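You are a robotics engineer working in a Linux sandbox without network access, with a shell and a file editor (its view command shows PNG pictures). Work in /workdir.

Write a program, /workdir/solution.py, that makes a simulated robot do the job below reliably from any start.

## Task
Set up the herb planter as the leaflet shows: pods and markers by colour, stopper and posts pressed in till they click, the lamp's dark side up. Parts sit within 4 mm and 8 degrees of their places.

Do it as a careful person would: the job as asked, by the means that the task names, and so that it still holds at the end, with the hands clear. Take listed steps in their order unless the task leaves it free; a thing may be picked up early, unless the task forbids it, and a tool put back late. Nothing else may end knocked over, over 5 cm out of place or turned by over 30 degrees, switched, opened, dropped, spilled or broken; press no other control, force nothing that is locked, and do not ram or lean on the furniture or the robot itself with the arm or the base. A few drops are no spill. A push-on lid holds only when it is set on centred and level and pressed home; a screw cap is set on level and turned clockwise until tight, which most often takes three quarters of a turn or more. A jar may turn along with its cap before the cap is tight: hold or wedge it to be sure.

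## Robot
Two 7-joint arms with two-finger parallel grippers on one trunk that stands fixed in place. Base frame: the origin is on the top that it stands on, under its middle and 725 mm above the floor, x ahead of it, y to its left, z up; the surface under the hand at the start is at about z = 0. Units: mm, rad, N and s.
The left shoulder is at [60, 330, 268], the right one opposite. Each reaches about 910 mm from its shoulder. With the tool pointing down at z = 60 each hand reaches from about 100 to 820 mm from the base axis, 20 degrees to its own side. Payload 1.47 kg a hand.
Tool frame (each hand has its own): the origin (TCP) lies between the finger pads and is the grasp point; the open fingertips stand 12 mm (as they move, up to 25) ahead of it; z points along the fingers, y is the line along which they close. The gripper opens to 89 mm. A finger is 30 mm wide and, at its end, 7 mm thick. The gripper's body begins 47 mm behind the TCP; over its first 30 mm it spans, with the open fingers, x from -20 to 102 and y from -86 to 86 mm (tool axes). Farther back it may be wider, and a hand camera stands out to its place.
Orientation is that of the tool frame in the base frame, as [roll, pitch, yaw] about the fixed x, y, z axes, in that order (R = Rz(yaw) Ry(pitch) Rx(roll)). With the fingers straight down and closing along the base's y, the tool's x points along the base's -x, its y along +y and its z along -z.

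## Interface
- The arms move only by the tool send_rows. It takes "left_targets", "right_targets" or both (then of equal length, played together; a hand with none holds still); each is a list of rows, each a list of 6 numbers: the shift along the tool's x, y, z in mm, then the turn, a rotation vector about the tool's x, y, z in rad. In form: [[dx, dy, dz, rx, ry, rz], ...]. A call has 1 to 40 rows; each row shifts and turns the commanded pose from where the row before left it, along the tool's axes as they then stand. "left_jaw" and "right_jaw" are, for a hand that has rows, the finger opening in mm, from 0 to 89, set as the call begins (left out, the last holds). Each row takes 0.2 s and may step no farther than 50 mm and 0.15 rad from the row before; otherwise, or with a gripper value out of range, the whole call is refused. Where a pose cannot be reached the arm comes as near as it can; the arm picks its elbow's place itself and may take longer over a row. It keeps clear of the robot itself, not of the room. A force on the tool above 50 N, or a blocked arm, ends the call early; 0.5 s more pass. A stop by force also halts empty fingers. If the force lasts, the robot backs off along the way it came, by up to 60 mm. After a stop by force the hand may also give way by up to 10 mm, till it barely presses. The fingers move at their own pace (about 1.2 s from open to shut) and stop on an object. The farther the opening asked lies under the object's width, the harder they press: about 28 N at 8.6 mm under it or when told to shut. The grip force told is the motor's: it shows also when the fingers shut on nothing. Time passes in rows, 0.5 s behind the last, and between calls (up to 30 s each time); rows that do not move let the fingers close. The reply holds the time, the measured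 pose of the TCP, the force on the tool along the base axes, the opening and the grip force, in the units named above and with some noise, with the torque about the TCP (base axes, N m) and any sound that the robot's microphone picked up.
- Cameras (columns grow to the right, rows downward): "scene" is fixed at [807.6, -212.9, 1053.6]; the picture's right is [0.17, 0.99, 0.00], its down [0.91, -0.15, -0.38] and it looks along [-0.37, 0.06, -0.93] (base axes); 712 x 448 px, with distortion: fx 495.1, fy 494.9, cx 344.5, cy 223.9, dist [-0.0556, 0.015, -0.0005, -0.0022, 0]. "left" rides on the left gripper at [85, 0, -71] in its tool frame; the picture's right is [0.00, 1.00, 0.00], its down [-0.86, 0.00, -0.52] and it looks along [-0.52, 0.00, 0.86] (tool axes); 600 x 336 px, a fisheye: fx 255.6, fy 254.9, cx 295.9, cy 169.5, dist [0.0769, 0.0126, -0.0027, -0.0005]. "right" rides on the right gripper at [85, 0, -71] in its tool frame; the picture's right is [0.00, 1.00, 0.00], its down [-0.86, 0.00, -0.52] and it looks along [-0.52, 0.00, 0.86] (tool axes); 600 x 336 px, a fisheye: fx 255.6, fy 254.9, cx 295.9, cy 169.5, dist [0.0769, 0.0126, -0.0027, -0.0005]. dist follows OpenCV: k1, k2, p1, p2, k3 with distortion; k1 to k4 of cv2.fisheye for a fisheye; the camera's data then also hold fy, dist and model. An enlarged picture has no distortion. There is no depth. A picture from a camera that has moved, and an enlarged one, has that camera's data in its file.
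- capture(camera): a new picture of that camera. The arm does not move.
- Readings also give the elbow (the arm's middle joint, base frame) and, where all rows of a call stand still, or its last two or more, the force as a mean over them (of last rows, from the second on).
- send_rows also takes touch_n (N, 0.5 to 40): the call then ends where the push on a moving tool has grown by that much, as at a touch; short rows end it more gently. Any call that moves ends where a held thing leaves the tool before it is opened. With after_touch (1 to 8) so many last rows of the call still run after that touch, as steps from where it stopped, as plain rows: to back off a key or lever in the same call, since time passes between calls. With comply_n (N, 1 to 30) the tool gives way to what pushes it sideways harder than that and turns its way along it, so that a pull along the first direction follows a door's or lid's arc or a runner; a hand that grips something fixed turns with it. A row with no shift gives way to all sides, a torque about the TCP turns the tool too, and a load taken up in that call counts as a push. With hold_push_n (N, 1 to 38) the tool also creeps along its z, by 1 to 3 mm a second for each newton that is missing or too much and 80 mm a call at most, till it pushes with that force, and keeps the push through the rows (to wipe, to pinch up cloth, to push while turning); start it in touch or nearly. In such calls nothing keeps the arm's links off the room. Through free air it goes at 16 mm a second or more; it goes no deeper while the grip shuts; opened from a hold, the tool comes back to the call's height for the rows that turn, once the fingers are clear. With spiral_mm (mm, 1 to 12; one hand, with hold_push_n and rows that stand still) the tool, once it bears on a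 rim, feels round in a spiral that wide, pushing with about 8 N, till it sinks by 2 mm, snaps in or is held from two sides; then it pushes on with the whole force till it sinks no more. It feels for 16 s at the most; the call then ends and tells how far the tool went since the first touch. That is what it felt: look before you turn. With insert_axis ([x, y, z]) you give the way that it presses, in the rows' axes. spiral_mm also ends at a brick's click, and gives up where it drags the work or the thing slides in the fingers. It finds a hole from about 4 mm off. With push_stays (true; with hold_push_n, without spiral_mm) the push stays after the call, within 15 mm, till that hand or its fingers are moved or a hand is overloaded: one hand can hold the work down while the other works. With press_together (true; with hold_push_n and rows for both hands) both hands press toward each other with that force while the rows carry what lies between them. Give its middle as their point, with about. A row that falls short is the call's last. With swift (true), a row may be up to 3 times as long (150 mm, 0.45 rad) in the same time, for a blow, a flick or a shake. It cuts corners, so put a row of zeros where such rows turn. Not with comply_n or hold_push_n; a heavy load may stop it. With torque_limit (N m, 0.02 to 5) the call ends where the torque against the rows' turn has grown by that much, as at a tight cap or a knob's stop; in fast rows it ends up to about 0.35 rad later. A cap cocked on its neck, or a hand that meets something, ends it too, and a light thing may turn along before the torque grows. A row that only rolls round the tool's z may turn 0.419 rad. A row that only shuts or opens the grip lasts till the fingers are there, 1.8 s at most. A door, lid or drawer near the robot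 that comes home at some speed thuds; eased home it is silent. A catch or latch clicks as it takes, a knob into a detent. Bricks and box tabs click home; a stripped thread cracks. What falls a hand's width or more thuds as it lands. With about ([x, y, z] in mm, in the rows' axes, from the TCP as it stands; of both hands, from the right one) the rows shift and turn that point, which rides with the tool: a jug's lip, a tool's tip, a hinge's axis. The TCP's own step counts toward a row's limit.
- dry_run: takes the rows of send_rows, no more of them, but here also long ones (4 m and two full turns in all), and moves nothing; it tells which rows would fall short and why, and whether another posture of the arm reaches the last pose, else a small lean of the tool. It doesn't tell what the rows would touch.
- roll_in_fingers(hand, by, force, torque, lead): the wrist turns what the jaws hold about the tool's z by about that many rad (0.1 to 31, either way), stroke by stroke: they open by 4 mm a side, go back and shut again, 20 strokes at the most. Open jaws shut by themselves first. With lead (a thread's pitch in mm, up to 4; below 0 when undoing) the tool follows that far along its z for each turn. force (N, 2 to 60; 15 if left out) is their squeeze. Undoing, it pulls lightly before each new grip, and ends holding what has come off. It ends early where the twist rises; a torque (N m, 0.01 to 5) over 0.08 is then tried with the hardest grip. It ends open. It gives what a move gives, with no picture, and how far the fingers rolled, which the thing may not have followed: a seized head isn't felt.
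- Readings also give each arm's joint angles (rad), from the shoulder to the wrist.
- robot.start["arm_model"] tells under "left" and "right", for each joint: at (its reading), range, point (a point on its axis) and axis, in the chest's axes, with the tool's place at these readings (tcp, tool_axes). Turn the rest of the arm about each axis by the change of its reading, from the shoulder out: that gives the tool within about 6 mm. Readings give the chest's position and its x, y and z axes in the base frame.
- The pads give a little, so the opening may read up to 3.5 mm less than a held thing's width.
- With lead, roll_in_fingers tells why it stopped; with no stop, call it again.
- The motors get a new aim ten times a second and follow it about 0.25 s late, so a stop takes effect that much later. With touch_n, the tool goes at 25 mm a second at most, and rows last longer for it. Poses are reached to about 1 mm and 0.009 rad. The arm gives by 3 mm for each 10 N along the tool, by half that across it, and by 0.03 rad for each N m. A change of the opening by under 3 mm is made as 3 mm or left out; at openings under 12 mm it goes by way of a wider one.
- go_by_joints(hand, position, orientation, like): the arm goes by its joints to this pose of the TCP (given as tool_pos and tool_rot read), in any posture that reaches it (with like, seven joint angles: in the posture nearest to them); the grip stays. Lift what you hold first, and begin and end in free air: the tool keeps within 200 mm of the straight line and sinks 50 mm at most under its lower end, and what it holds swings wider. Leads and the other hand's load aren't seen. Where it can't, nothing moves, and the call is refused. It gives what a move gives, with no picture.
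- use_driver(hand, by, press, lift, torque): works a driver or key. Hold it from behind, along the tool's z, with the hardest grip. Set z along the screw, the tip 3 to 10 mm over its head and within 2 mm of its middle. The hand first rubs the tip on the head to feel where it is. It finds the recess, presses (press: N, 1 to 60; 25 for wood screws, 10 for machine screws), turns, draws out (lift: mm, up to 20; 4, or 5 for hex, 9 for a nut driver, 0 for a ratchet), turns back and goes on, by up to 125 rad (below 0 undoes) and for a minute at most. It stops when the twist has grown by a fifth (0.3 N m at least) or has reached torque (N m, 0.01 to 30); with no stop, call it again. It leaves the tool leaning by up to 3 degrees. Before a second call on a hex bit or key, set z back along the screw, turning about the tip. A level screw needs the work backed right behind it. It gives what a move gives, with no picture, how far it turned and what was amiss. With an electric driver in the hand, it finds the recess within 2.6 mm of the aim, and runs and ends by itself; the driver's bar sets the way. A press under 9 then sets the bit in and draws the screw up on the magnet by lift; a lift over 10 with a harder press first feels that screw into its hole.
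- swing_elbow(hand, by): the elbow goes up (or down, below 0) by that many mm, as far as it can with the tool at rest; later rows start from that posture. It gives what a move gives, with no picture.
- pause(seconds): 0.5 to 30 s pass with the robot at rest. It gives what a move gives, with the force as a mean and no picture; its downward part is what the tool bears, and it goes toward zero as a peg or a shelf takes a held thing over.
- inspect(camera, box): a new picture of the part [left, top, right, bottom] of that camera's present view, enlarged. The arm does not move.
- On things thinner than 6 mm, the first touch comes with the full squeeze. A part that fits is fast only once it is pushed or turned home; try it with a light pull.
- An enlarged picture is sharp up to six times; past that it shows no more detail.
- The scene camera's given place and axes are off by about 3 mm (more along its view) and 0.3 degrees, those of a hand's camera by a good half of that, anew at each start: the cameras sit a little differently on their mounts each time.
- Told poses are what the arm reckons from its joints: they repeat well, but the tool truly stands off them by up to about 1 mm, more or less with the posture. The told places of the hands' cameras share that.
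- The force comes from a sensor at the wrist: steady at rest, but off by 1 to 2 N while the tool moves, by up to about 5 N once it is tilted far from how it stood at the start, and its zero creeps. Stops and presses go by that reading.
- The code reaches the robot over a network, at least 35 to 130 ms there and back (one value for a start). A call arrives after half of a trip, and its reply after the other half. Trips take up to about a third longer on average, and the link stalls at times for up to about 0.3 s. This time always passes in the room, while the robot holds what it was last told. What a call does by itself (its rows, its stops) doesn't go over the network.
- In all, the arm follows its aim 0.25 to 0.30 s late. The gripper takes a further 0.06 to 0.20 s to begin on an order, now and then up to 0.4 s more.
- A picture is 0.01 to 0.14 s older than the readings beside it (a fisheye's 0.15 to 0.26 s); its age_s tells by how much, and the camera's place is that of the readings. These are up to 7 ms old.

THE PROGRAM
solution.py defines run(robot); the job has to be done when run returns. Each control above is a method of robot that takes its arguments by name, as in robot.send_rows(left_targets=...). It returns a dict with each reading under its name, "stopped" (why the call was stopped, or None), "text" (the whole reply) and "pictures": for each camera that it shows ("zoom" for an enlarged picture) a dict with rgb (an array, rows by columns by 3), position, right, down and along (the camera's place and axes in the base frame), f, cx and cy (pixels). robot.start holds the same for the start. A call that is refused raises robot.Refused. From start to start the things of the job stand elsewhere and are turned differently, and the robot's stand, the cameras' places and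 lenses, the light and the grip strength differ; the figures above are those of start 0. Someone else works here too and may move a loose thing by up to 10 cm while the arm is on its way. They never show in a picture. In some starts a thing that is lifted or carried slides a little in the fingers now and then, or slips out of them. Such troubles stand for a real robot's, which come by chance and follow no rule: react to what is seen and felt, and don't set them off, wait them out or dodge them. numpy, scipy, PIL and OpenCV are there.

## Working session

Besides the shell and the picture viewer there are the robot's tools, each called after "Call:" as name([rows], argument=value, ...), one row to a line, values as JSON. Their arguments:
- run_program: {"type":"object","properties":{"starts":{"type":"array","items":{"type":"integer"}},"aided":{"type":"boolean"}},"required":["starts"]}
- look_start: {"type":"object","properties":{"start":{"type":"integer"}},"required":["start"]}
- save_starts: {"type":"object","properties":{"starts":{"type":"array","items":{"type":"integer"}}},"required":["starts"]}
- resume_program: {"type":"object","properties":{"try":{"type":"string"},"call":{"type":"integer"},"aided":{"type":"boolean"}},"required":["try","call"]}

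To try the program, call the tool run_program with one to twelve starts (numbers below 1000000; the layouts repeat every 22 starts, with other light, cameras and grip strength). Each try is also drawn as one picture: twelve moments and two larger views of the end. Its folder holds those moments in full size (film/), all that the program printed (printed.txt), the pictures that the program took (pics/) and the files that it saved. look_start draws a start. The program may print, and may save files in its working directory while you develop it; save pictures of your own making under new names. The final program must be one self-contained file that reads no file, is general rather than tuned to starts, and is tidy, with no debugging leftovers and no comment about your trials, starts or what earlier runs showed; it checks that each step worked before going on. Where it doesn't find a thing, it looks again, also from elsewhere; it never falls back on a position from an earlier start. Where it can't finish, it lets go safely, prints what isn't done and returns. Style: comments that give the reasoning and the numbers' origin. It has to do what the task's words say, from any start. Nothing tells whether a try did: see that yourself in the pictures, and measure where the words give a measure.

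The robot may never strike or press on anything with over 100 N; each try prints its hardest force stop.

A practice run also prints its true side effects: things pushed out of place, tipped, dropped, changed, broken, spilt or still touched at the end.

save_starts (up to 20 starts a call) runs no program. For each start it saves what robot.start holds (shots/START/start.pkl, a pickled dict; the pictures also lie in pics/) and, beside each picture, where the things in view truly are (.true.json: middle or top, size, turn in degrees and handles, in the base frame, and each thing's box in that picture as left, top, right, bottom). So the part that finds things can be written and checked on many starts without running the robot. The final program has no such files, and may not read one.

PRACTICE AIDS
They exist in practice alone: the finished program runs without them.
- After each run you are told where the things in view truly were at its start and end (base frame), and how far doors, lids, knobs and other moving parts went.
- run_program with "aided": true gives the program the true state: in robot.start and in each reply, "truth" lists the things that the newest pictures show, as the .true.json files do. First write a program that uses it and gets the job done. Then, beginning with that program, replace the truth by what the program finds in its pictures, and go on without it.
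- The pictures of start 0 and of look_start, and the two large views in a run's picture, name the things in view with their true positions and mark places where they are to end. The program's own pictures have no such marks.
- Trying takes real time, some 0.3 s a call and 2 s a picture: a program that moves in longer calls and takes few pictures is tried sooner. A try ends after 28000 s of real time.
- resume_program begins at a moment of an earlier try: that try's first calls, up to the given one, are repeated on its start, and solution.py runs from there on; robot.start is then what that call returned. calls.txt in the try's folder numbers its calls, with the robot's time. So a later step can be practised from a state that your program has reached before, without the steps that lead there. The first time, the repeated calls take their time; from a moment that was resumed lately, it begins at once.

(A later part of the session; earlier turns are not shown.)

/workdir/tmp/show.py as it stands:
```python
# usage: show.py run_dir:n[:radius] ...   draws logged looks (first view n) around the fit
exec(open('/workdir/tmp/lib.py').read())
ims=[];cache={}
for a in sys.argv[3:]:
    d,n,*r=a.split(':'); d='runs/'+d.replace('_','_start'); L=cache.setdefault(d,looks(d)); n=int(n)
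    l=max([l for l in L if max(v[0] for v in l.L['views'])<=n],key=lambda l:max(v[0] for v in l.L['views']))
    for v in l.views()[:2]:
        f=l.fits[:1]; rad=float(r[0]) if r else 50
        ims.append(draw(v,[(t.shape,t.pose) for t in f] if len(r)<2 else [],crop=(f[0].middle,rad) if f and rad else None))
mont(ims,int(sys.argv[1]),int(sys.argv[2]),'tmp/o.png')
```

Call:
run_program(starts=[132,137,140,143,144,145,147,148,149,150,152,153], aided=true)

```text
start 132: the program ran to its end; ended at 1666 s after 1321 calls; force stops 0; side effects: none; picture: runs/025_start132/film.png
truly, at the start (base frame, mm): herb planter middle [481.0, -156.0, 42.0], turned 135.0 degrees; seed basket middle [692.0, -337.0, 34.0], turned 168.0 degrees; green seed pod middle [622.0, -363.0, 36.0], turned 163.0 degrees; seedling dome middle [474.0, 12.0, 31.0], turned 73.0 degrees; green herb marker middle [174.0, -38.0, 52.0], turned 135.0 degrees; seed basket middle [666.0, -527.0, 21.0], turned 48.0 degrees; purple seed pod middle [286.0, -36.0, 36.0], turned 103.0 degrees; seedling dome middle [306.0, 127.0, 31.0], turned 134.0 degrees; purple herb marker middle [262.0, 49.0, 52.0], turned 135.0 degrees; seed basket middle [544.0, -424.0, 34.0], turned 135.0 degrees; red seed pod middle [658.0, -216.0, 36.0], turned 73.0 degrees; seedling dome middle [374.0, 80.0, 31.0], turned -28.0 degrees; red herb marker middle [218.0, 6.0, 52.0], turned 135.0 degrees; grow lamp middle [396.0, -240.0, 59.0], turned 135.0 degrees; filler stopper middle [230.0, -53.0, 22.0], turned 135.0 degrees; lamp post middle [502.0, -389.0, 79.0], turned 135.0 degrees
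truly, at the end (base frame, mm): herb planter middle [481.0, -156.0, 42.0], turned 135.0 degrees; seed basket middle [539.0, -197.0, 62.0], turned -175.0 degrees; green seed pod middle [622.0, -363.0, 36.0], turned 163.0 degrees; seedling dome middle [475.0, 12.0, 31.0], turned 73.0 degrees; green herb marker middle [174.0, -38.0, 52.0], turned 135.0 degrees; seed basket middle [727.0, -304.0, 33.0], turned 0.0 degrees; purple seed pod middle [286.0, -36.0, 36.0], turned 103.0 degrees; seedling dome middle [306.0, 127.0, 31.0], turned 134.0 degrees; purple herb marker middle [262.0, 49.0, 52.0], turned 135.0 degrees; seed basket middle [489.0, -148.0, 62.0], turned -173.0 degrees; red seed pod middle [658.0, -216.0, 36.0], turned 73.0 degrees; seedling dome middle [374.0, 80.0, 31.0], turned -28.0 degrees; red herb marker middle [218.0, 6.0, 52.0], turned 135.0 degrees; grow lamp middle [396.0, -240.0, 59.0], turned 135.0 degrees; filler stopper middle [230.0, -53.0, 22.0], turned 135.0 degrees; lamp post middle [502.0, -389.0, 79.0], turned 135.0 degrees
Setback: the basket cannot be held so that it goes in.
Setback: the basket cannot be held so that it goes in.
Setback: the basket cannot be held so that it goes in.
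Setback: the basket cannot be held so that it goes in.
Setback: the basket cannot be held so that it goes in.
Setback: the basket cannot be held so that it goes in.
Setback: the basket cannot be held so that it goes in.
Setback: the basket cannot be held so that it goes in.
Setback: the basket cannot be held so that it goes in.
Not done: basket, green pod, purple pod, red pod, dome, dome, dome, green marker, purple marker, red marker, stopper, post, post, lamp.

start 137: the program ran to its end; ended at 646 s after 554 calls; force stops 0; side effects: none; picture: runs/025_start137/film.png
truly, at the start (base frame, mm): herb planter middle [543.0, -48.0, 42.0], turned 91.0 degrees; seed basket middle [568.0, -367.0, 34.0], turned 138.0 degrees; green seed pod middle [479.0, -284.0, 36.0], turned 91.0 degrees; seedling dome middle [553.0, 158.0, 31.0], turned 91.0 degrees; green herb marker middle [402.0, 249.0, 52.0], turned 91.0 degrees; seed basket middle [429.0, -441.0, 22.0], turned -6.0 degrees; purple seed pod middle [468.0, 151.0, 36.0], turned 91.0 degrees; seedling dome middle [606.0, 244.0, 31.0], turned 91.0 degrees; purple herb marker middle [526.0, 252.0, 52.0], turned 91.0 degrees; seed basket middle [645.0, -76.0, 34.0], turned 49.0 degrees; red seed pod middle [584.0, -262.0, 36.0], turned 161.0 degrees; seedling dome middle [640.0, 22.0, 31.0], turned -123.0 degrees; red herb marker middle [464.0, 251.0, 52.0], turned 91.0 degrees; grow lamp middle [423.0, -51.0, 59.0], turned 91.0 degrees; filler stopper middle [432.0, 200.0, 22.0], turned 91.0 degrees; lamp post middle [398.0, -231.0, 79.0], turned 91.0 degrees
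truly, at the end (base frame, mm): herb planter middle [543.0, -48.0, 42.0], turned 91.0 degrees; seed basket middle [556.0, -47.0, 62.0], turned 174.0 degrees; green seed pod middle [559.0, -117.0, 68.0], turned 94.0 degrees; seedling dome middle [556.0, -47.0, 91.0], turned 92.0 degrees; green herb marker middle [514.0, -83.0, 80.0], turned 92.0 degrees; seed basket middle [558.0, -117.0, 62.0], turned 26.0 degrees; purple seed pod middle [556.0, -48.0, 68.0], turned 81.0 degrees; seedling dome middle [554.0, 23.0, 91.0], turned 39.0 degrees; purple herb marker middle [513.0, -14.0, 80.0], turned 92.0 degrees; seed basket middle [554.0, 23.0, 62.0], turned 68.0 degrees; red seed pod middle [555.0, 23.0, 68.0], turned -178.0 degrees; seedling dome middle [557.0, -117.0, 91.0], turned -108.0 degrees; red herb marker middle [510.0, 56.0, 80.0], turned 92.0 degrees; grow lamp middle [521.0, -47.0, 167.0], turned 91.0 degrees; filler stopper middle [568.0, -175.0, 74.0], turned 104.0 degrees; lamp post middle [525.0, -182.0, 107.0], turned 110.0 degrees
The planter is set up.

start 140: the program ran to its end; ended at 711 s after 580 calls; force stops 0; side effects: none; picture: runs/025_start140/film.png
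truly, at the start (base frame, mm): herb planter middle [524.0, -78.0, 42.0], turned 89.0 degrees; seed basket middle [547.0, -405.0, 34.0], turned 179.0 degrees; green seed pod middle [468.0, -343.0, 36.0], turned 152.0 degrees; seedling dome middle [621.0, -77.0, 31.0], turned 157.0 degrees; green herb marker middle [396.0, 225.0, 52.0], turned 89.0 degrees; seed basket middle [436.0, -503.0, 22.0], turned -149.0 degrees; purple seed pod middle [442.0, 105.0, 36.0], turned -8.0 degrees; seedling dome middle [592.0, 246.0, 31.0], turned -110.0 degrees; purple herb marker middle [520.0, 223.0, 52.0], turned 89.0 degrees; seed basket middle [545.0, -339.0, 34.0], turned 126.0 degrees; red seed pod middle [612.0, -224.0, 36.0], turned -61.0 degrees; seedling dome middle [655.0, 36.0, 28.0], turned 167.0 degrees; red herb marker middle [458.0, 224.0, 52.0], turned 89.0 degrees; grow lamp middle [404.0, -75.0, 59.0], turned 89.0 degrees; filler stopper middle [479.0, 174.0, 22.0], turned -117.0 degrees; lamp post middle [369.0, -254.0, 79.0], turned 89.0 degrees
truly, at the end (base frame, mm): herb planter middle [524.0, -78.0, 42.0], turned 89.0 degrees; seed basket middle [536.0, -78.0, 62.0], turned -119.0 degrees; green seed pod middle [536.0, -148.0, 68.0], turned -178.0 degrees; seedling dome middle [535.0, -147.0, 91.0], turned -176.0 degrees; green herb marker middle [493.0, -112.0, 80.0], turned 88.0 degrees; seed basket middle [535.0, -148.0, 62.0], turned -89.0 degrees; purple seed pod middle [537.0, -78.0, 68.0], turned -75.0 degrees; seedling dome middle [536.0, -78.0, 91.0], turned -150.0 degrees; purple herb marker middle [494.0, -43.0, 80.0], turned 88.0 degrees; seed basket middle [537.0, -7.0, 62.0], turned 139.0 degrees; red seed pod middle [536.0, -8.0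, 68.0], turned -35.0 degrees; seedling dome middle [537.0, -8.0, 91.0], turned 108.0 degrees; red herb marker middle [496.0, 27.0, 80.0], turned 89.0 degrees; grow lamp middle [502.0, -76.0, 167.0], turned 89.0 degrees; filler stopper middle [543.0, -206.0, 74.0], turned -103.0 degrees; lamp post middle [499.0, -211.0, 107.0], turned 105.0 degrees
Setback: the purple pod is not between the fingers.
The planter is set up.

start 143: the program ran to its end; ended at 673 s after 538 calls; force stops 0; side effects: none; picture: runs/025_start143/film.png
truly, at the start (base frame, mm): herb planter middle [530.0, 64.0, 42.0], turned 88.0 degrees; seed basket middle [507.0, -246.0, 34.0], turned -158.0 degrees; green seed pod middle [475.0, -164.0, 36.0], turned -93.0 degrees; seedling dome middle [639.0, 83.0, 31.0], turned 131.0 degrees; green herb marker middle [405.0, 367.0, 52.0], turned 88.0 degrees; seed basket middle [404.0, -290.0, 28.0], turned -173.0 degrees; purple seed pod middle [483.0, 279.0, 36.0], turned 23.0 degrees; seedling dome middle [650.0, 185.0, 31.0], turned -151.0 degrees; purple herb marker middle [529.0, 364.0, 52.0], turned 88.0 degrees; seed basket middle [378.0, -167.0, 34.0], turned 88.0 degrees; red seed pod middle [558.0, -174.0, 36.0], turned -164.0 degrees; seedling dome middle [671.0, 358.0, 27.0], turned 70.0 degrees; red herb marker middle [467.0, 366.0, 52.0], turned 88.0 degrees; grow lamp middle [410.0, 67.0, 59.0], turned 88.0 degrees; filler stopper middle [432.0, 317.0, 22.0], turned 88.0 degrees; lamp post middle [375.0, -112.0, 79.0], turned 88.0 degrees
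truly, at the end (base frame, mm): herb planter middle [530.0, 64.0, 42.0], turned 88.0 degrees; seed basket middle [541.0, -7.0, 62.0], turned -136.0 degrees; green seed pod middle [540.0, -8.0, 68.0], turned -92.0 degrees; seedling dome middle [542.0, 63.0, 91.0], turned 96.0 degrees; green herb marker middle [498.0, 29.0, 80.0], turned -92.0 degrees; seed basket middle [545.0, 133.0, 62.0], turned -54.0 degrees; purple seed pod middle [543.0, 62.0, 68.0], turned -5.0 degrees; seedling dome middle [541.0, -7.0, 91.0], turned -178.0 degrees; purple herb marker middle [501.0, 100.0, 80.0], turned -91.0 degrees; seed basket middle [543.0, 62.0, 62.0], turned 43.0 degrees; red seed pod middle [545.0, 133.0, 68.0], turned -114.0 degrees; seedling dome middle [545.0, 134.0, 91.0], turned 18.0 degrees; red herb marker middle [504.0, 169.0, 80.0], turned -92.0 degrees; grow lamp middle [509.0, 64.0, 167.0], turned 88.0 degrees; filler stopper middle [548.0, -65.0, 74.0], turned 143.0 degrees; lamp post middle [512.0, 198.0, 107.0], turned -154.0 degrees
The planter is set up.

start 144: the program ran to its end; ended at 686 s after 577 calls; force stops 0; side effects: none; picture: runs/025_start144/film.png
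truly, at the start (base frame, mm): herb planter middle [540.0, -69.0, 42.0], turned 135.0 degrees; seed basket middle [676.0, -368.0, 34.0], turned -22.0 degrees; green seed pod middle [656.0, -257.0, 36.0], turned 69.0 degrees; seedling dome middle [567.0, 60.0, 31.0], turned 65.0 degrees; green herb marker middle [233.0, 48.0, 52.0], turned 135.0 degrees; seed basket middle [791.0, -389.0, 22.0], turned -162.0 degrees; purple seed pod middle [349.0, 23.0, 36.0], turned 135.0 degrees; seedling dome middle [407.0, 91.0, 31.0], turned 57.0 degrees; purple herb marker middle [320.0, 136.0, 52.0], turned 135.0 degrees; seed basket middle [605.0, -337.0, 34.0], turned 135.0 degrees; red seed pod middle [740.0, -231.0, 36.0], turned -84.0 degrees; seedling dome middle [484.0, 128.0, 31.0], turned 147.0 degrees; red herb marker middle [277.0, 92.0, 52.0], turned 135.0 degrees; grow lamp middle [456.0, -154.0, 59.0], turned 135.0 degrees; filler stopper middle [289.0, 33.0, 22.0], turned 135.0 degrees; lamp post middle [562.0, -302.0, 79.0], turned 135.0 degrees
truly, at the end (base frame, mm): herb planter middle [540.0, -69.0, 42.0], turned 135.0 degrees; seed basket middle [599.0, -109.0, 62.0], turned 28.0 degrees; green seed pod middle [599.0, -108.0, 68.0], turned 72.0 degrees; seedling dome middle [499.0, -10.0, 91.0], turned 10.0 degrees; green herb marker middle [545.0, -115.0, 80.0], turned -45.0 degrees; seed basket middle [499.0, -10.0, 62.0], turned -89.0 degrees; purple seed pod middle [550.0, -60.0, 68.0], turned 122.0 degrees; seedling dome middle [599.0, -108.0, 91.0], turned 75.0 degrees; purple herb marker middle [494.0, -65.0, 80.0], turned -45.0 degrees; seed basket middle [549.0, -59.0, 62.0], turned 60.0 degrees; red seed pod middle [498.0, -10.0, 68.0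], turned -37.0 degrees; seedling dome middle [549.0, -60.0, 91.0], turned 79.0 degrees; red herb marker middle [445.0, -15.0, 80.0], turned -45.0 degrees; grow lamp middle [524.0, -84.0, 167.0], turned 135.0 degrees; filler stopper middle [647.0, -143.0, 74.0], turned 178.0 degrees; lamp post middle [620.0, -179.0, 107.0], turned 147.0 degrees
Setback: the fingers met something beside the basket.
The planter is set up.

start 145: the program ran to its end; ended at 713 s after 565 calls; force stops 0; side effects: none; picture: runs/025_start145/film.png
truly, at the start (base frame, mm): herb planter middle [538.0, 225.0, 42.0], turned 178.0 degrees; seed basket middle [850.0, 175.0, 34.0], turned 67.0 degrees; green seed pod middle [752.0, 170.0, 36.0], turned 175.0 degrees; seedling dome middle [583.0, 326.0, 31.0], turned -160.0 degrees; green herb marker middle [235.0, 99.0, 52.0], turned 178.0 degrees; seed basket middle [869.0, 82.0, 34.0], turned -74.0 degrees; purple seed pod middle [336.0, 161.0, 36.0], turned 178.0 degrees; seedling dome middle [444.0, 365.0, 26.0], turned 178.0 degrees; purple herb marker middle [238.0, 223.0, 52.0], turned 178.0 degrees; seed basket middle [803.0, 81.0, 34.0], turned -82.0 degrees; red seed pod middle [728.0, 272.0, 36.0], turned 22.0 degrees; seedling dome middle [369.0, 339.0, 31.0], turned -125.0 degrees; red herb marker middle [236.0, 161.0, 52.0], turned 178.0 degrees; grow lamp middle [535.0, 105.0, 59.0], turned 178.0 degrees; filler stopper middle [285.0, 127.0, 22.0], turned 178.0 degrees; lamp post middle [714.0, 71.0, 79.0], turned 178.0 degrees
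truly, at the end (base frame, mm): herb planter middle [538.0, 225.0, 42.0], turned 178.0 degrees; seed basket middle [609.0, 235.0, 62.0], turned 74.0 degrees; green seed pod middle [609.0, 236.0, 68.0], turned 174.0 degrees; seedling dome middle [608.0, 236.0, 91.0], turned 125.0 degrees; green herb marker middle [573.0, 194.0, 80.0], turned -2.0 degrees; seed basket middle [539.0, 237.0, 62.0], turned -71.0 degrees; purple seed pod middle [539.0, 237.0, 68.0], turned -144.0 degrees; seedling dome middle [469.0, 239.0, 91.0], turned -108.0 degrees; purple herb marker middle [503.0, 196.0, 80.0], turned 178.0 degrees; seed basket middle [469.0, 238.0, 62.0], turned -61.0 degrees; red seed pod middle [469.0, 237.0, 68.0], turned 32.0 degrees; seedling dome middle [539.0, 238.0, 91.0], turned -126.0 degrees; red herb marker middle [432.0, 198.0, 80.0], turned 179.0 degrees; grow lamp middle [538.0, 203.0, 167.0], turned 178.0 degrees; filler stopper middle [667.0, 244.0, 74.0], turned -58.0 degrees; lamp post middle [404.0, 207.0, 107.0], turned -78.0 degrees
The planter is set up.

start 147: the program ran to its end; ended at 695 s after 560 calls; force stops 0; side effects: none; picture: runs/025_start147/film.png
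truly, at the start (base frame, mm): herb planter middle [552.0, -156.0, 42.0], turned 135.0 degrees; seed basket middle [643.0, -454.0, 34.0], turned -25.0 degrees; green seed pod middle [653.0, -371.0, 36.0], turned -164.0 degrees; seedling dome middle [648.0, -61.0, 26.0], turned -61.0 degrees; green herb marker middle [245.0, -38.0, 52.0], turned 135.0 degrees; seed basket middle [734.0, -511.0, 22.0], turned -105.0 degrees; purple seed pod middle [382.0, -31.0, 36.0], turned -24.0 degrees; seedling dome middle [404.0, 117.0, 31.0], turned -74.0 degrees; purple herb marker middle [332.0, 49.0, 52.0], turned 135.0 degrees; seed basket middle [696.0, -139.0, 34.0], turned -163.0 degrees; red seed pod middle [759.0, -243.0, 36.0], turned -109.0 degrees; seedling dome middle [434.0, 13.0, 31.0], turned 150.0 degrees; red herb marker middle [288.0, 6.0, 52.0], turned 135.0 degrees; grow lamp middle [467.0, -240.0, 59.0], turned 135.0 degrees; filler stopper middle [301.0, -53.0, 22.0], turned 135.0 degrees; lamp post middle [573.0, -389.0, 79.0], turned 135.0 degrees
truly, at the end (base frame, mm): herb planter middle [551.0, -156.0, 42.0], turned 135.0 degrees; seed basket middle [610.0, -196.0, 62.0], turned 1.0 degrees; green seed pod middle [611.0, -196.0, 68.0], turned -141.0 degrees; seedling dome middle [511.0, -97.0, 91.0], turned -106.0 degrees; green herb marker middle [555.0, -202.0, 80.0], turned -45.0 degrees; seed basket middle [510.0, -97.0, 62.0], turned -42.0 degrees; purple seed pod middle [561.0, -146.0, 68.0], turned -44.0 degrees; seedling dome middle [560.0, -147.0, 91.0], turned -139.0 degrees; purple herb marker middle [505.0, -153.0, 80.0], turned -45.0 degrees; seed basket middle [561.0, -147.0, 62.0], turned -165.0 degrees; red seed pod middle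 [510.0, -96.0, 68.0], turned -79.0 degrees; seedling dome middle [610.0, -196.0, 91.0], turned 60.0 degrees; red herb marker middle [456.0, -104.0, 80.0], turned -45.0 degrees; grow lamp middle [536.0, -171.0, 167.0], turned 135.0 degrees; filler stopper middle [658.0, -231.0, 74.0], turned 174.0 degrees; lamp post middle [441.0, -77.0, 107.0], turned -111.0 degrees
The planter is set up.

start 148: the program ran to its end; ended at 739 s after 609 calls; force stops 0; side effects: none; picture: runs/025_start148/film.png
truly, at the start (base frame, mm): herb planter middle [530.0, -50.0, 42.0], turned 90.0 degrees; seed basket middle [501.0, -425.0, 22.0], turned -159.0 degrees; green seed pod middle [460.0, -285.0, 36.0], turned 90.0 degrees; seedling dome middle [335.0, 244.0, 26.0], turned -146.0 degrees; green herb marker middle [396.0, 250.0, 52.0], turned 90.0 degrees; seed basket middle [425.0, -406.0, 28.0], turned -40.0 degrees; purple seed pod middle [497.0, 180.0, 36.0], turned 69.0 degrees; seedling dome middle [644.0, 222.0, 31.0], turned 155.0 degrees; purple herb marker middle [520.0, 250.0, 52.0], turned 90.0 degrees; seed basket middle [373.0, -302.0, 34.0], turned 64.0 degrees; red seed pod middle [571.0, -318.0, 36.0], turned -41.0 degrees; seedling dome middle [626.0, -69.0, 31.0], turned -2.0 degrees; red herb marker middle [458.0, 250.0, 52.0], turned 90.0 degrees; grow lamp middle [410.0, -50.0, 59.0], turned 90.0 degrees; filler stopper middle [425.0, 200.0, 22.0], turned 90.0 degrees; lamp post middle [380.0, -230.0, 79.0], turned 90.0 degrees
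truly, at the end (base frame, mm): herb planter middle [530.0, -50.0, 42.0], turned 90.0 degrees; seed basket middle [543.0, -120.0, 62.0], turned -108.0 degrees; green seed pod middle [543.0, -120.0, 68.0], turned 110.0 degrees; seedling dome middle [543.0, -50.0, 91.0], turned 168.0 degrees; green herb marker middle [500.0, -85.0, 80.0], turned 90.0 degrees; seed basket middle [542.0, 21.0, 62.0], turned 90.0 degrees; purple seed pod middle [542.0, -48.0, 68.0], turned 29.0 degrees; seedling dome middle [542.0, 21.0, 91.0], turned 103.0 degrees; purple herb marker middle [499.0, -15.0, 80.0], turned 90.0 degrees; seed basket middle [542.0, -49.0, 62.0], turned 21.0 degrees; red seed pod middle [543.0, 21.0, 68.0], turned 0.0 degrees; seedling dome middle [543.0, -120.0, 91.0], turned 21.0 degrees; red herb marker middle [500.0, 56.0, 80.0], turned 90.0 degrees; grow lamp middle [507.0, -49.0, 167.0], turned 90.0 degrees; filler stopper middle [552.0, -178.0, 74.0], turned 110.0 degrees; lamp post middle [508.0, -184.0, 107.0], turned 100.0 degrees
Setback: the red pod is not between the fingers.
The planter is set up.

start 149: the program ran to its end; ended at 755 s after 605 calls; force stops 0; side effects: none; picture: runs/025_start149/film.png
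truly, at the start (base frame, mm): herb planter middle [530.0, 0.0, 42.0], turned 90.0 degrees; seed basket middle [496.0, -361.0, 27.0], turned -14.0 degrees; green seed pod middle [460.0, -235.0, 36.0], turned 90.0 degrees; seedling dome middle [371.0, -45.0, 31.0], turned -89.0 degrees; green herb marker middle [396.0, 300.0, 52.0], turned 90.0 degrees; seed basket middle [326.0, -307.0, 22.0], turned -104.0 degrees; purple seed pod middle [460.0, 200.0, 36.0], turned 90.0 degrees; seedling dome middle [624.0, 283.0, 31.0], turned -77.0 degrees; purple herb marker middle [520.0, 300.0, 52.0], turned 90.0 degrees; seed basket middle [301.0, -100.0, 22.0], turned 80.0 degrees; red seed pod middle [563.0, -224.0, 36.0], turned 128.0 degrees; seedling dome middle [660.0, 127.0, 28.0], turned -48.0 degrees; red herb marker middle [458.0, 300.0, 52.0], turned 90.0 degrees; grow lamp middle [410.0, 0.0, 59.0], turned 90.0 degrees; filler stopper middle [425.0, 250.0, 22.0], turned 90.0 degrees; lamp post middle [380.0, -180.0, 79.0], turned 90.0 degrees
truly, at the end (base frame, mm): herb planter middle [530.0, 0.0, 42.0], turned 90.0 degrees; seed basket middle [543.0, -69.0, 62.0], turned 29.0 degrees; green seed pod middle [544.0, -68.0, 68.0], turned 93.0 degrees; seedling dome middle [541.0, 71.0, 91.0], turned -118.0 degrees; green herb marker middle [500.0, -35.0, 80.0], turned 90.0 degrees; seed basket middle [543.0, 0.0, 62.0], turned -167.0 degrees; purple seed pod middle [543.0, 1.0, 68.0], turned 135.0 degrees; seedling dome middle [542.0, -70.0, 91.0], turned -118.0 degrees; purple herb marker middle [501.0, 36.0, 80.0], turned 90.0 degrees; seed basket middle [542.0, 71.0, 62.0], turned -45.0 degrees; red seed pod middle [543.0, 71.0, 68.0], turned 140.0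 degrees; seedling dome middle [542.0, 0.0, 91.0], turned -105.0 degrees; red herb marker middle [500.0, 105.0, 80.0], turned 90.0 degrees; grow lamp middle [509.0, -1.0, 167.0], turned 90.0 degrees; filler stopper middle [552.0, -128.0, 74.0], turned 134.0 degrees; lamp post middle [508.0, 134.0, 107.0], turned -153.0 degrees
The planter is set up.

start 150: the program ran to its end; ended at 797 s after 705 calls; force stops 0; side effects: herb dome0 is still touched; picture: runs/025_start150/film.png
truly, at the start (base frame, mm): herb planter middle [540.0, 235.0, 42.0], turned 178.0 degrees; seed basket middle [832.0, 176.0, 34.0], turned -14.0 degrees; green seed pod middle [772.0, 156.0, 36.0], turned 178.0 degrees; seedling dome middle [479.0, 63.0, 31.0], turned -91.0 degrees; green herb marker middle [235.0, 114.0, 52.0], turned 178.0 degrees; seed basket middle [908.0, 227.0, 22.0], turned -26.0 degrees; purple seed pod middle [355.0, 153.0, 36.0], turned 75.0 degrees; seedling dome middle [217.0, 334.0, 31.0], turned 17.0 degrees; purple herb marker middle [240.0, 238.0, 52.0], turned 178.0 degrees; seed basket middle [567.0, 3.0, 22.0], turned 1.0 degrees; red seed pod middle [760.0, 265.0, 36.0], turned -139.0 degrees; seedling dome middle [533.0, 352.0, 31.0], turned -24.0 degrees; red herb marker middle [237.0, 176.0, 52.0], turned 178.0 degrees; grow lamp middle [535.0, 115.0, 59.0], turned 178.0 degrees; filler stopper middle [286.0, 141.0, 22.0], turned 178.0 degrees; lamp post middle [714.0, 78.0, 79.0], turned 178.0 degrees
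truly, at the end (base frame, mm): herb planter middle [540.0, 235.0, 42.0], turned 178.0 degrees; seed basket middle [611.0, 244.0, 62.0], turned -18.0 degrees; green seed pod middle [611.0, 245.0, 68.0], turned 167.0 degrees; seedling dome middle [480.0, 65.0, 99.0], turned -100.0 degrees; green herb marker middle [235.0, 114.0, 52.0], turned 178.0 degrees; seed basket middle [539.0, 248.0, 62.0], turned 22.0 degrees; purple seed pod middle [539.0, 248.0, 68.0], turned -171.0 degrees; seedling dome middle [217.0, 334.0, 31.0], turned 17.0 degrees; purple herb marker middle [240.0, 238.0, 52.0], turned 178.0 degrees; seed basket middle [471.0, 250.0, 62.0], turned 134.0 degrees; red seed pod middle [471.0, 250.0, 68.0], turned -153.0 degrees; seedling dome middle [610.0, 244.0, 91.0], turned -66.0 degrees; red herb marker middle [237.0, 176.0, 52.0], turned 178.0 degrees; grow lamp middle [535.0, 115.0, 59.0], turned 178.0 degrees; filler stopper middle [286.0, 141.0, 22.0], turned 178.0 degrees; lamp post middle [714.0, 78.0, 79.0], turned 178.0 degrees
Setback: the dome does not go in.
Setback: the dome does not go in.
Setback: the dome does not go in.
Setback: the dome does not go in.
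Setback: the dome does not go in.
Setback: the dome does not go in.
Setback: the dome does not go in.
Setback: the dome does not go in.
Setback: the dome does not go in.
Setback: the dome does not go in.
Setback: the dome does not go in.
Setback: the dome does not go in.
Setback: the dome does not go in.
Setback: the dome does not go in.
Setback: the dome does not go in.
Setback: the dome does not go in.
Setback: the dome does not go in.
Setback: the dome does not go in.
Not done: dome, dome, green marker, purple marker, red marker, stopper, post, post, lamp.

start 152: the program ran to its end; ended at 733 s after 596 calls; force stops 0; side effects: none; picture: runs/025_start152/film.png
truly, at the start (base frame, mm): herb planter middle [529.0, -52.0, 42.0], turned -85.0 degrees; seed basket middle [397.0, -448.0, 22.0], turned 49.0 degrees; green seed pod middle [462.0, -278.0, 36.0], turned 89.0 degrees; seedling dome middle [608.0, 162.0, 31.0], turned -17.0 degrees; green herb marker middle [409.0, 258.0, 52.0], turned 89.0 degrees; seed basket middle [386.0, -346.0, 34.0], turned 89.0 degrees; purple seed pod middle [490.0, 171.0, 36.0], turned 22.0 degrees; seedling dome middle [661.0, 309.0, 25.0], turned -51.0 degrees; purple herb marker middle [533.0, 256.0, 52.0], turned 89.0 degrees; seed basket middle [597.0, -313.0, 34.0], turned 14.0 degrees; red seed pod middle [516.0, -270.0, 36.0], turned -173.0 degrees; seedling dome middle [656.0, -46.0, 31.0], turned -161.0 degrees; red herb marker middle [471.0, 257.0, 52.0], turned 89.0 degrees; grow lamp middle [417.0, -42.0, 59.0], turned 89.0 degrees; filler stopper middle [437.0, 208.0, 22.0], turned 89.0 degrees; lamp post middle [383.0, -221.0, 79.0], turned 89.0 degrees
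truly, at the end (base frame, mm): herb planter middle [529.0, -52.0, 42.0], turned -85.0 degrees; seed basket middle [517.0, -53.0, 62.0], turned 103.0 degrees; green seed pod middle [512.0, 18.0, 68.0], turned 113.0 degrees; seedling dome middle [511.0, 16.0, 91.0], turned -34.0 degrees; green herb marker middle [555.0, -15.0, 80.0], turned 95.0 degrees; seed basket middle [512.0, 17.0, 62.0], turned 122.0 degrees; purple seed pod middle [517.0, -52.0, 68.0], turned 15.0 degrees; seedling dome middle [517.0, -53.0, 91.0], turned -157.0 degrees; purple herb marker middle [562.0, -85.0, 80.0], turned 95.0 degrees; seed basket middle [523.0, -122.0, 62.0], turned 50.0 degrees; red seed pod middle [524.0, -122.0, 68.0], turned -168.0 degrees; seedling dome middle [523.0, -123.0, 91.0], turned -127.0 degrees; red herb marker middle [567.0, -154.0, 80.0], turned 95.0 degrees; grow lamp middle [551.0, -50.0, 167.0], turned 95.0 degrees; filler stopper middle [496.0, 73.0, 74.0], turned 145.0 degrees; lamp post middle [562.0, -184.0, 107.0], turned 125.0 degrees
The planter is set up.

start 153: the program ran to its end; ended at 740 s after 577 calls; force stops 0; side effects: none; picture: runs/025_start153/film.png
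truly, at the start (base frame, mm): herb planter middle [490.0, -21.0, 42.0], turned 135.0 degrees; seed basket middle [723.0, -175.0, 34.0], turned 66.0 degrees; green seed pod middle [607.0, -236.0, 36.0], turned 135.0 degrees; seedling dome middle [355.0, 246.0, 31.0], turned 173.0 degrees; green herb marker middle [183.0, 96.0, 52.0], turned 135.0 degrees; seed basket middle [754.0, -281.0, 22.0], turned -85.0 degrees; purple seed pod middle [299.0, 71.0, 36.0], turned 135.0 degrees; seedling dome middle [148.0, 44.0, 26.0], turned -3.0 degrees; purple herb marker middle [271.0, 184.0, 52.0], turned 135.0 degrees; seed basket middle [426.0, -209.0, 34.0], turned -29.0 degrees; red seed pod middle [650.0, -202.0, 36.0], turned 131.0 degrees; seedling dome middle [588.0, 64.0, 28.0], turned 146.0 degrees; red herb marker middle [227.0, 140.0, 52.0], turned 135.0 degrees; grow lamp middle [406.0, -106.0, 59.0], turned 135.0 degrees; filler stopper middle [239.0, 81.0, 22.0], turned 135.0 degrees; lamp post middle [512.0, -254.0, 79.0], turned 135.0 degrees
truly, at the end (base frame, mm): herb planter middle [490.0, -21.0, 42.0], turned 135.0 degrees; seed basket middle [499.0, -12.0, 62.0], turned 99.0 degrees; green seed pod middle [550.0, -61.0, 68.0], turned 142.0 degrees; seedling dome middle [549.0, -61.0, 91.0], turned 114.0 degrees; green herb marker middle [494.0, -68.0, 80.0], turned -45.0 degrees; seed basket middle [449.0, 38.0, 62.0], turned -29.0 degrees; purple seed pod middle [500.0, -12.0, 68.0], turned 78.0 degrees; seedling dome middle [499.0, -11.0, 91.0], turned 76.0 degrees; purple herb marker middle [445.0, -18.0, 80.0], turned -45.0 degrees; seed basket middle [549.0, -61.0, 62.0], turned -27.0 degrees; red seed pod middle [449.0, 38.0, 68.0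], turned 159.0 degrees; seedling dome middle [449.0, 37.0, 91.0], turned 71.0 degrees; red herb marker middle [394.0, 32.0, 80.0], turned -45.0 degrees; grow lamp middle [474.0, -37.0, 167.0], turned 135.0 degrees; filler stopper middle [597.0, -96.0, 74.0], turned 179.0 degrees; lamp post middle [380.0, 58.0, 107.0], turned -133.0 degrees
The planter is set up.
```

```bash
cd /workdir && grep -E "plan |measure|TROUBLE|load|down" runs/025_start132/log.txt | sed -n 9,32p | cut -c1-170; echo; n=$(grep -n "TROUBLE" runs/025_start150/log.txt | head -1 | cut -d: -f1); sed -n $((n-16)),$((n+9))p runs/025_start150/log.txt | cut -c1-190; tail -7 runs/025_start150/log.txt | cut -c1-170; echo; n=$(grep -n "TROUBLE" runs/025_start144/log.txt | head -1 | cut -d: -f1); sed -n $((n-4)),$((n+4))p runs/025_start144/log.txt | cut -c1-170
```

```text
110 152s measure basket s0.86/182 moved [ 0.04 -0.42 0.18] T[-0.1 0.2 0.7] tilt 89/90
110 152s plan right 0.53 [ 674.76 -534.58 35.31] [ 0.01 -0.01 -1. ] 62 STAGE
113 159s measure basket s0.83/288 moved [-0.05 -0.1 -0.17] T[-0.2 0.1 0.5] tilt 90/90
122 170s load s0.70/80 change 0.73 was T[0.3 0.1 0.4] tilt 90/90 now T[ 0.2 -0. 0. ] tilt 91/90
127 175s down 0.00 0.16 True [-0.3 -0.3 0.7] T[-0.2 0.4 0.1] tilt 90/90
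140 190s measure basket s0.79/180 moved [-1.59 -0.77 -0.05] T[ 0.4 0.5 -0. ] tilt 90/90
140 190s plan right 0.58 [ 722.9 -316.47 47.01] [ 0.26 -0.01 -0.97] 62 STAGE
143 196s measure basket s0.83/251 moved [ 0.05 -0.03 0.09] T[0.4 0.4 0. ] tilt 90/90
152 206s load s0.92/50 change 0.36 was T[-0.1 0.3 -0.1] tilt 90/89 now T[ 0.1 0.5 -0.3] tilt 90/89
157 211s down 0.00 -0.29 True [-0.1 -0.4 0.5] T[ 0.6 0.6 -0.2] tilt 90/90
172 231s measure basket s0.83/180 moved [-2.16 -0.62 0.08] T[-0.2 0.6 0.1] tilt 89/90
172 231s plan right 0.58 [ 722.34 -316.27 47.2 ] [ 0.26 -0.01 -0.97] 62 STAGE
175 237s measure basket s0.87/251 moved [ 0.06 -0.06 0.13] T[-0.2 0.5 0.2] tilt 89/90
184 247s load s0.79/61 change 0.54 was T[-0.2 0.1 0.4] tilt 90/91 now T[-0. 0.3 -0.1] tilt 90/91
186 250s down 0.00 0.05 True [-0.1 0.5 0.2] T[0.8 0.3 0. ] tilt 90/91
201 270s measure basket s0.83/181 moved [-2.93 0.28 -0.04] T[ 0. 0.5 -0. ] tilt 90/90
201 270s plan right 0.58 [ 721.62 -315.43 47.02] [ 0.26 -0. -0.97] 62 STAGE
204 275s measure basket s0.84/249 moved [ 0.2 -0.04 -0.03] T[ 0.2 0.5 -0.1] tilt 89/90
214 286s load s0.79/61 change 0.61 was T[0.3 0.3 0.5] tilt 90/91 now T[0.7 0.5 0.1] tilt 90/91
219 291s down 0.00 -0.53 True [-0.2 -0.1 0.5] T[ 0.5 0.1 -0.4] tilt 90/90
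222 294s TROUBLE the basket cannot be held so that it goes in
243 316s measure basket s0.85/181 moved [-0.21 0.18 -0.59] T[-0.3 0.4 0.4] tilt 90/90
243 316s plan right 0.59 [ 724.35 -315.52 46.49] [ 0.26 -0.01 -0.97] 62 STAGE
246 322s measure basket s0.87/251 moved [ 0.05 -0.03 0.07] T[-0.2 0.4 0.5] tilt 90/90

288 401s check s0.80/103 [ 0.21 0.47 -0.49] 0.01 T[ 0.8 0. -0.5] tilt 0/0
288 401s ===== dome
288 401s plan left 0.27 [480.15 62.72 48.31] [-0. 0. -1.] 70 direct
291 406s measure dome s0.67/141 moved [-1.05 -1. -0. ] T[ 0.1 -1.3 -0.5] tilt 0/0
297 412s last s0.66/141 [-0.12 0.27 -0.22]
298 414s grip 50.00 26.90 [0.4 0.6 0.3]
302 419s load s0.76/63 change 0.25 was T[ 0.5 -0.2 -0. ] tilt 0/0 now T[ 0.4 -0.3 -0.2] tilt 0/0
303 419s planter s0.98/43 [-0.04 0.18 0.04] T[ 0.4 -0.1 0. ] tilt 0/0 dyaw -0.2
308 425s down 0.00 10.75 True [ 0.7 0.3 -0.6] T[ 1.2 -0.2 0.3] tilt 0/0
310 444s >> the left tool went since the first touch: [2.4, 1.2, -0.1]
311 445s ease [543.4 247.8 108.2] [ 0.2 -0.1 4.1]
312 446s ease [542.7 247.8 108.1] [ 0.5 -0.3 2.7]
313 446s ease [542.5 247.9 108.1] [ 0.5 -0.4 2.6]
314 447s ease [542.2 248. 108.1] [-0.2 0.1 0.9]
314 447s spiral -0.35 [0.7 0.2 0.6] [-1.39 -1.01 -0.35]
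321 453s planter s0.99/36 [-0.1 -0.04 0.14] T[ 0.3 -0.2 0.2] tilt 0/0 dyaw -0.2
322 455s TROUBLE the dome does not go in
334 459s again dome e6 tilt 0/1; post [336. 98. 79.] t0.0
334 459s ===== dome
337 464s load s0.58/55 change 0.72 was T[ 1. -0.4 -5.9] tilt 0/1 now T[ 0.7 -0.4 -5.5] tilt 1/1
338 464s planter s0.98/41 [-0.17 -0.04 0.13] T[ 0.1 -0.2 0.3] tilt 0/0 dyaw -0.2
340 469s down 0.00 -5.29 False [1.2 0.2 1.5] T[ 0.9 -0.3 -5.5] tilt 0/0
342 470s planter s1.00/34 [0.15 0.07 0.03] T[ 0.2 -0.1 0.3] tilt 0/0 dyaw -0.2
343 472s TROUBLE the dome does not go in
356 478s again dome e10 tilt 0/3; post [336. 98. 79.] t0.0
356 478s ===== dome
680 773s down 0.00 -7.00 False [ 0.6 0.5 -0.9] T[ 0.9 -3.2 -44.5] tilt 0/16
682 775s TROUBLE the dome does not go in
694 781s again MISSED seedling dome [375.0, 558.0, 383.0]; dome [376. 558. 339.] t0.1; post [336. 98. 79.] t0.0
698 788s load s0.09/136 change 0.27 was T[ 0.2 -3.2 -44. ] tilt 0/17 now T[ 0.1 -3.1 -43.9] tilt 0/17
703 794s down 0.00 -7.38 False [ 0.5 0.6 -0.9] T[ 1.2 -3.4 -43.9] tilt 0/17
705 796s TROUBLE the dome does not go in
705 796s END real 1521.81 cpu 88.63

55 60s leaflet ['green', 'purple', 'red']
55 60s ===== basket
55 60s plan right 1.00 [ 675.06 -367.39 59.44] [-0. -0. -1.] 62 direct
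60 80s measure basket s0.91/110 moved [ 0.72 -0.16 -0. ] T[-0.2 0.5 -0. ] tilt 0/0
63 86s TROUBLE the fingers met something beside the basket
75 90s again post [297. -30. 79.] t0.0
75 90s ===== basket
75 90s plan right 1.02 [ 684.11 -306.14 59.44] [-0. -0. -1.] 62 direct
80 102s measure basket s0.88/110 moved [ 0.76 0.12 -0. ] T[-0.1 1. -0. ] tilt 0/0
```

```bash
cd /workdir && sed -n 298,323p runs/025_start150/calls.log | cut -c1-140; python3 tmp/show.py 3 420 025_150:302:60 025_150:337:60 025_150:385:60; cp solution.py tmp/sol_025.py; cat > solution.py <<'E'
def run(robot):
    def show(r): print(r['left_tool_pos'], r['left_contact_force'], r['left_grip_width'], r['left_grip_force'], r['stopped'], [t['centre'] for t in r.get('truth') or [] if 'dome' in t['name']])
    show(robot.start)
    for i in range(9): show(robot.send_rows(left_targets=[[0,0,1.2,0,0,0]]))
    show(robot.capture(camera='left'))
E
```

```text
298 413.6 send_rows {'left_targets': 1, 'left_jaw': 40.0} 
299 414.7 send_rows {'left_targets': 3} 
300 417.9 send_rows {'left_targets': 12} 
301 419.1 pause {'seconds': 0.6} 
302 419.1 inspect {'camera': 'left', 'box': [179, 114, 411, 321]} 
303 419.1 inspect {'camera': 'left', 'box': [184, 0, 391, 298]} 
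304 420.8 send_rows {'left_targets': 2} 
305 421.5 send_rows {'left_targets': 1} 
306 422.3 send_rows {'left_targets': 1} 
307 423.1 send_rows {'left_targets': 1} 
308 425.3 send_rows {'touch_n': 7, 'left_targets': 11} stopped in row 8 (left hand): the force on the tool changed by as much as was asked; 
309 426.4 pause {'seconds': 0.6} 
310 444.2 send_rows {'hold_push_n': 8, 'spiral_mm': 4, 'insert_axis': [-0.0, -0.0, 1.0], 'left_targets': 2} the left tool went since the fir
311 445.0 send_rows {'left_targets': 1} 
312 445.8 send_rows {'left_targets': 1} 
313 446.5 send_rows {'left_targets': 1} 
314 447.3 send_rows {'left_targets': 1} 
315 448.1 send_rows {'left_targets': 1} 
316 448.9 send_rows {'left_targets': 1} 
317 449.6 send_rows {'left_targets': 1} 
318 450.4 send_rows {'left_targets': 1} 
319 451.8 send_rows {'touch_n': 7, 'left_targets': 4} 
320 452.9 pause {'seconds': 0.6} 
321 452.9 inspect {'camera': 'left', 'box': [154, 0, 400, 335]} 
322 454.8 send_rows {'left_targets': 6} 
323 456.0 pause {'seconds': 0.6} 
```

View /workdir/tmp/o.png

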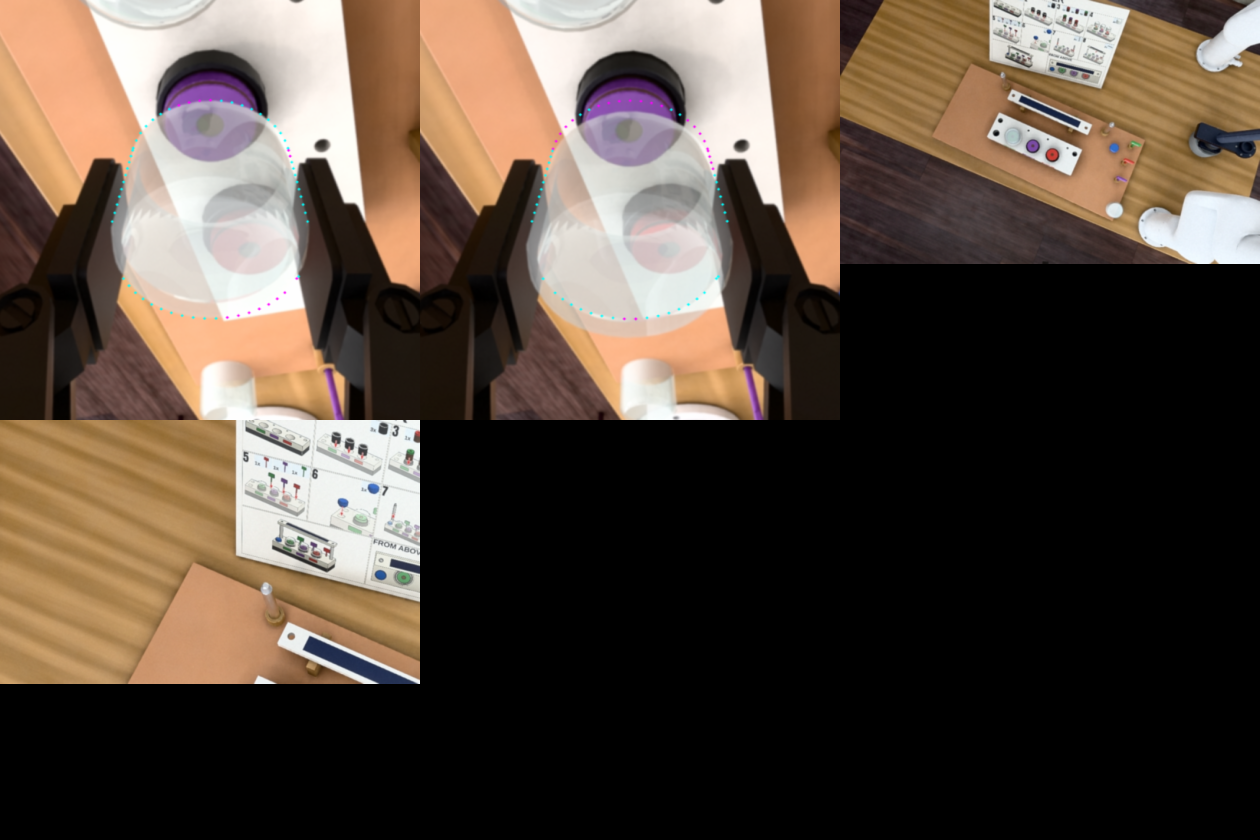

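Call:
resume_program(try="025_start150", call=318, aided=true)

```text
start 150: the program crashed; ended at 457 s after 10 calls; force stops 0; side effects: herb dome0 is still touched; picture: runs/026_start150/film.png
truly, at the start (base frame, mm): herb planter middle [540.0, 235.0, 42.0], turned 178.0 degrees; seed basket middle [832.0, 176.0, 34.0], turned -14.0 degrees; green seed pod middle [772.0, 156.0, 36.0], turned 178.0 degrees; seedling dome middle [479.0, 63.0, 31.0], turned -91.0 degrees; green herb marker middle [235.0, 114.0, 52.0], turned 178.0 degrees; seed basket middle [908.0, 227.0, 22.0], turned -26.0 degrees; purple seed pod middle [355.0, 153.0, 36.0], turned 75.0 degrees; seedling dome middle [217.0, 334.0, 31.0], turned 17.0 degrees; purple herb marker middle [240.0, 238.0, 52.0], turned 178.0 degrees; seed basket middle [567.0, 3.0, 22.0], turned 1.0 degrees; red seed pod middle [760.0, 265.0, 36.0], turned -139.0 degrees; seedling dome middle [533.0, 352.0, 31.0], turned -24.0 degrees; red herb marker middle [237.0, 176.0, 52.0], turned 178.0 degrees; grow lamp middle [535.0, 115.0, 59.0], turned 178.0 degrees; filler stopper middle [286.0, 141.0, 22.0], turned 178.0 degrees; lamp post middle [714.0, 78.0, 79.0], turned 178.0 degrees
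truly, at the end (base frame, mm): herb planter middle [540.0, 235.0, 42.0], turned 178.0 degrees; seed basket middle [611.0, 244.0, 62.0], turned -18.0 degrees; green seed pod middle [611.0, 245.0, 68.0], turned 167.0 degrees; seedling dome middle [539.0, 247.0, 91.0], turned -32.0 degrees; green herb marker middle [235.0, 114.0, 52.0], turned 178.0 degrees; seed basket middle [540.0, 248.0, 62.0], turned 22.0 degrees; purple seed pod middle [540.0, 248.0, 68.0], turned -172.0 degrees; seedling dome middle [217.0, 334.0, 31.0], turned 17.0 degrees; purple herb marker middle [240.0, 238.0, 52.0], turned 178.0 degrees; seed basket middle [471.0, 250.0, 62.0], turned 134.0 degrees; red seed pod middle [471.0, 250.0, 68.0], turned -153.0 degrees; seedling dome middle [610.0, 244.0, 91.0], turned -66.0 degrees; red herb marker middle [237.0, 176.0, 52.0], turned 178.0 degrees; grow lamp middle [535.0, 115.0, 59.0], turned 178.0 degrees; filler stopper middle [286.0, 141.0, 22.0], turned 178.0 degrees; lamp post middle [714.0, 78.0, 79.0], turned 178.0 degrees
[540.4, 247.1, 112.8] [0.8, 0.1, -0.3] 49.6 26.6 None [[539.0, 248.0, 100.0], [217.0, 334.0, 31.0], [610.0, 244.0, 91.0]]
[540.6, 246.8, 111.2] [0.7, -0.1, -0.4] 49.6 27.2 None [[539.0, 247.0, 99.0], [217.0, 334.0, 31.0], [610.0, 244.0, 91.0]]
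[540.4, 246.7, 110.3] [0.8, 0.1, -0.2] 49.6 26.7 None [[539.0, 247.0, 98.0], [217.0, 334.0, 31.0], [610.0, 244.0, 91.0]]
[540.3, 246.7, 109.1] [0.6, 0.0, -0.3] 49.6 26.4 None [[539.0, 247.0, 97.0], [217.0, 334.0, 31.0], [610.0, 244.0, 91.0]]
[540.3, 246.8, 107.8] [0.8, 0.1, -0.3] 49.6 26.7 None [[539.0, 247.0, 95.0], [217.0, 334.0, 31.0], [610.0, 244.0, 91.0]]
[540.5, 246.9, 106.7] [0.6, 0.2, -0.5] 49.6 26.5 None [[539.0, 247.0, 94.0], [217.0, 334.0, 31.0], [610.0, 244.0, 91.0]]
[540.2, 246.8, 105.5] [0.8, 0.1, -0.4] 49.6 26.5 None [[539.0, 248.0, 93.0], [217.0, 334.0, 31.0], [610.0, 244.0, 91.0]]
[540.2, 246.8, 104.5] [0.6, 0.2, -0.1] 49.6 27.2 None [[539.0, 248.0, 92.0], [217.0, 334.0, 31.0], [610.0, 244.0, 91.0]]
[540.3, 247.0, 103.2] [0.6, 0.4, -0.1] 49.6 26.5 None [[539.0, 248.0, 91.0], [217.0, 334.0, 31.0], [610.0, 244.0, 91.0]]
[540.7, 247.0, 103.0] [0.2, 0.5, 2.2] 49.6 26.8 None [[539.0, 247.0, 91.0], [217.0, 334.0, 31.0], [610.0, 244.0, 91.0]]
Traceback (most recent call last):
  File "solution.py", line 5, in run
    show(robot.capture(camera='left'))
    ~~~~^^^^^^^^^^^^^^^^^^^^^^^^^^^^^^
  File "solution.py", line 2, in show
    def show(r): print(r['left_tool_pos'], r['left_contact_force'], r['left_grip_width'], r['left_grip_force'], r['stopped'], [t['centre'] for t in r.get('truth') or [] if 'dome' in t['name']])
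                       ~^^^^^^^^^^^^^^^^^
KeyError: 'left_tool_pos'
```

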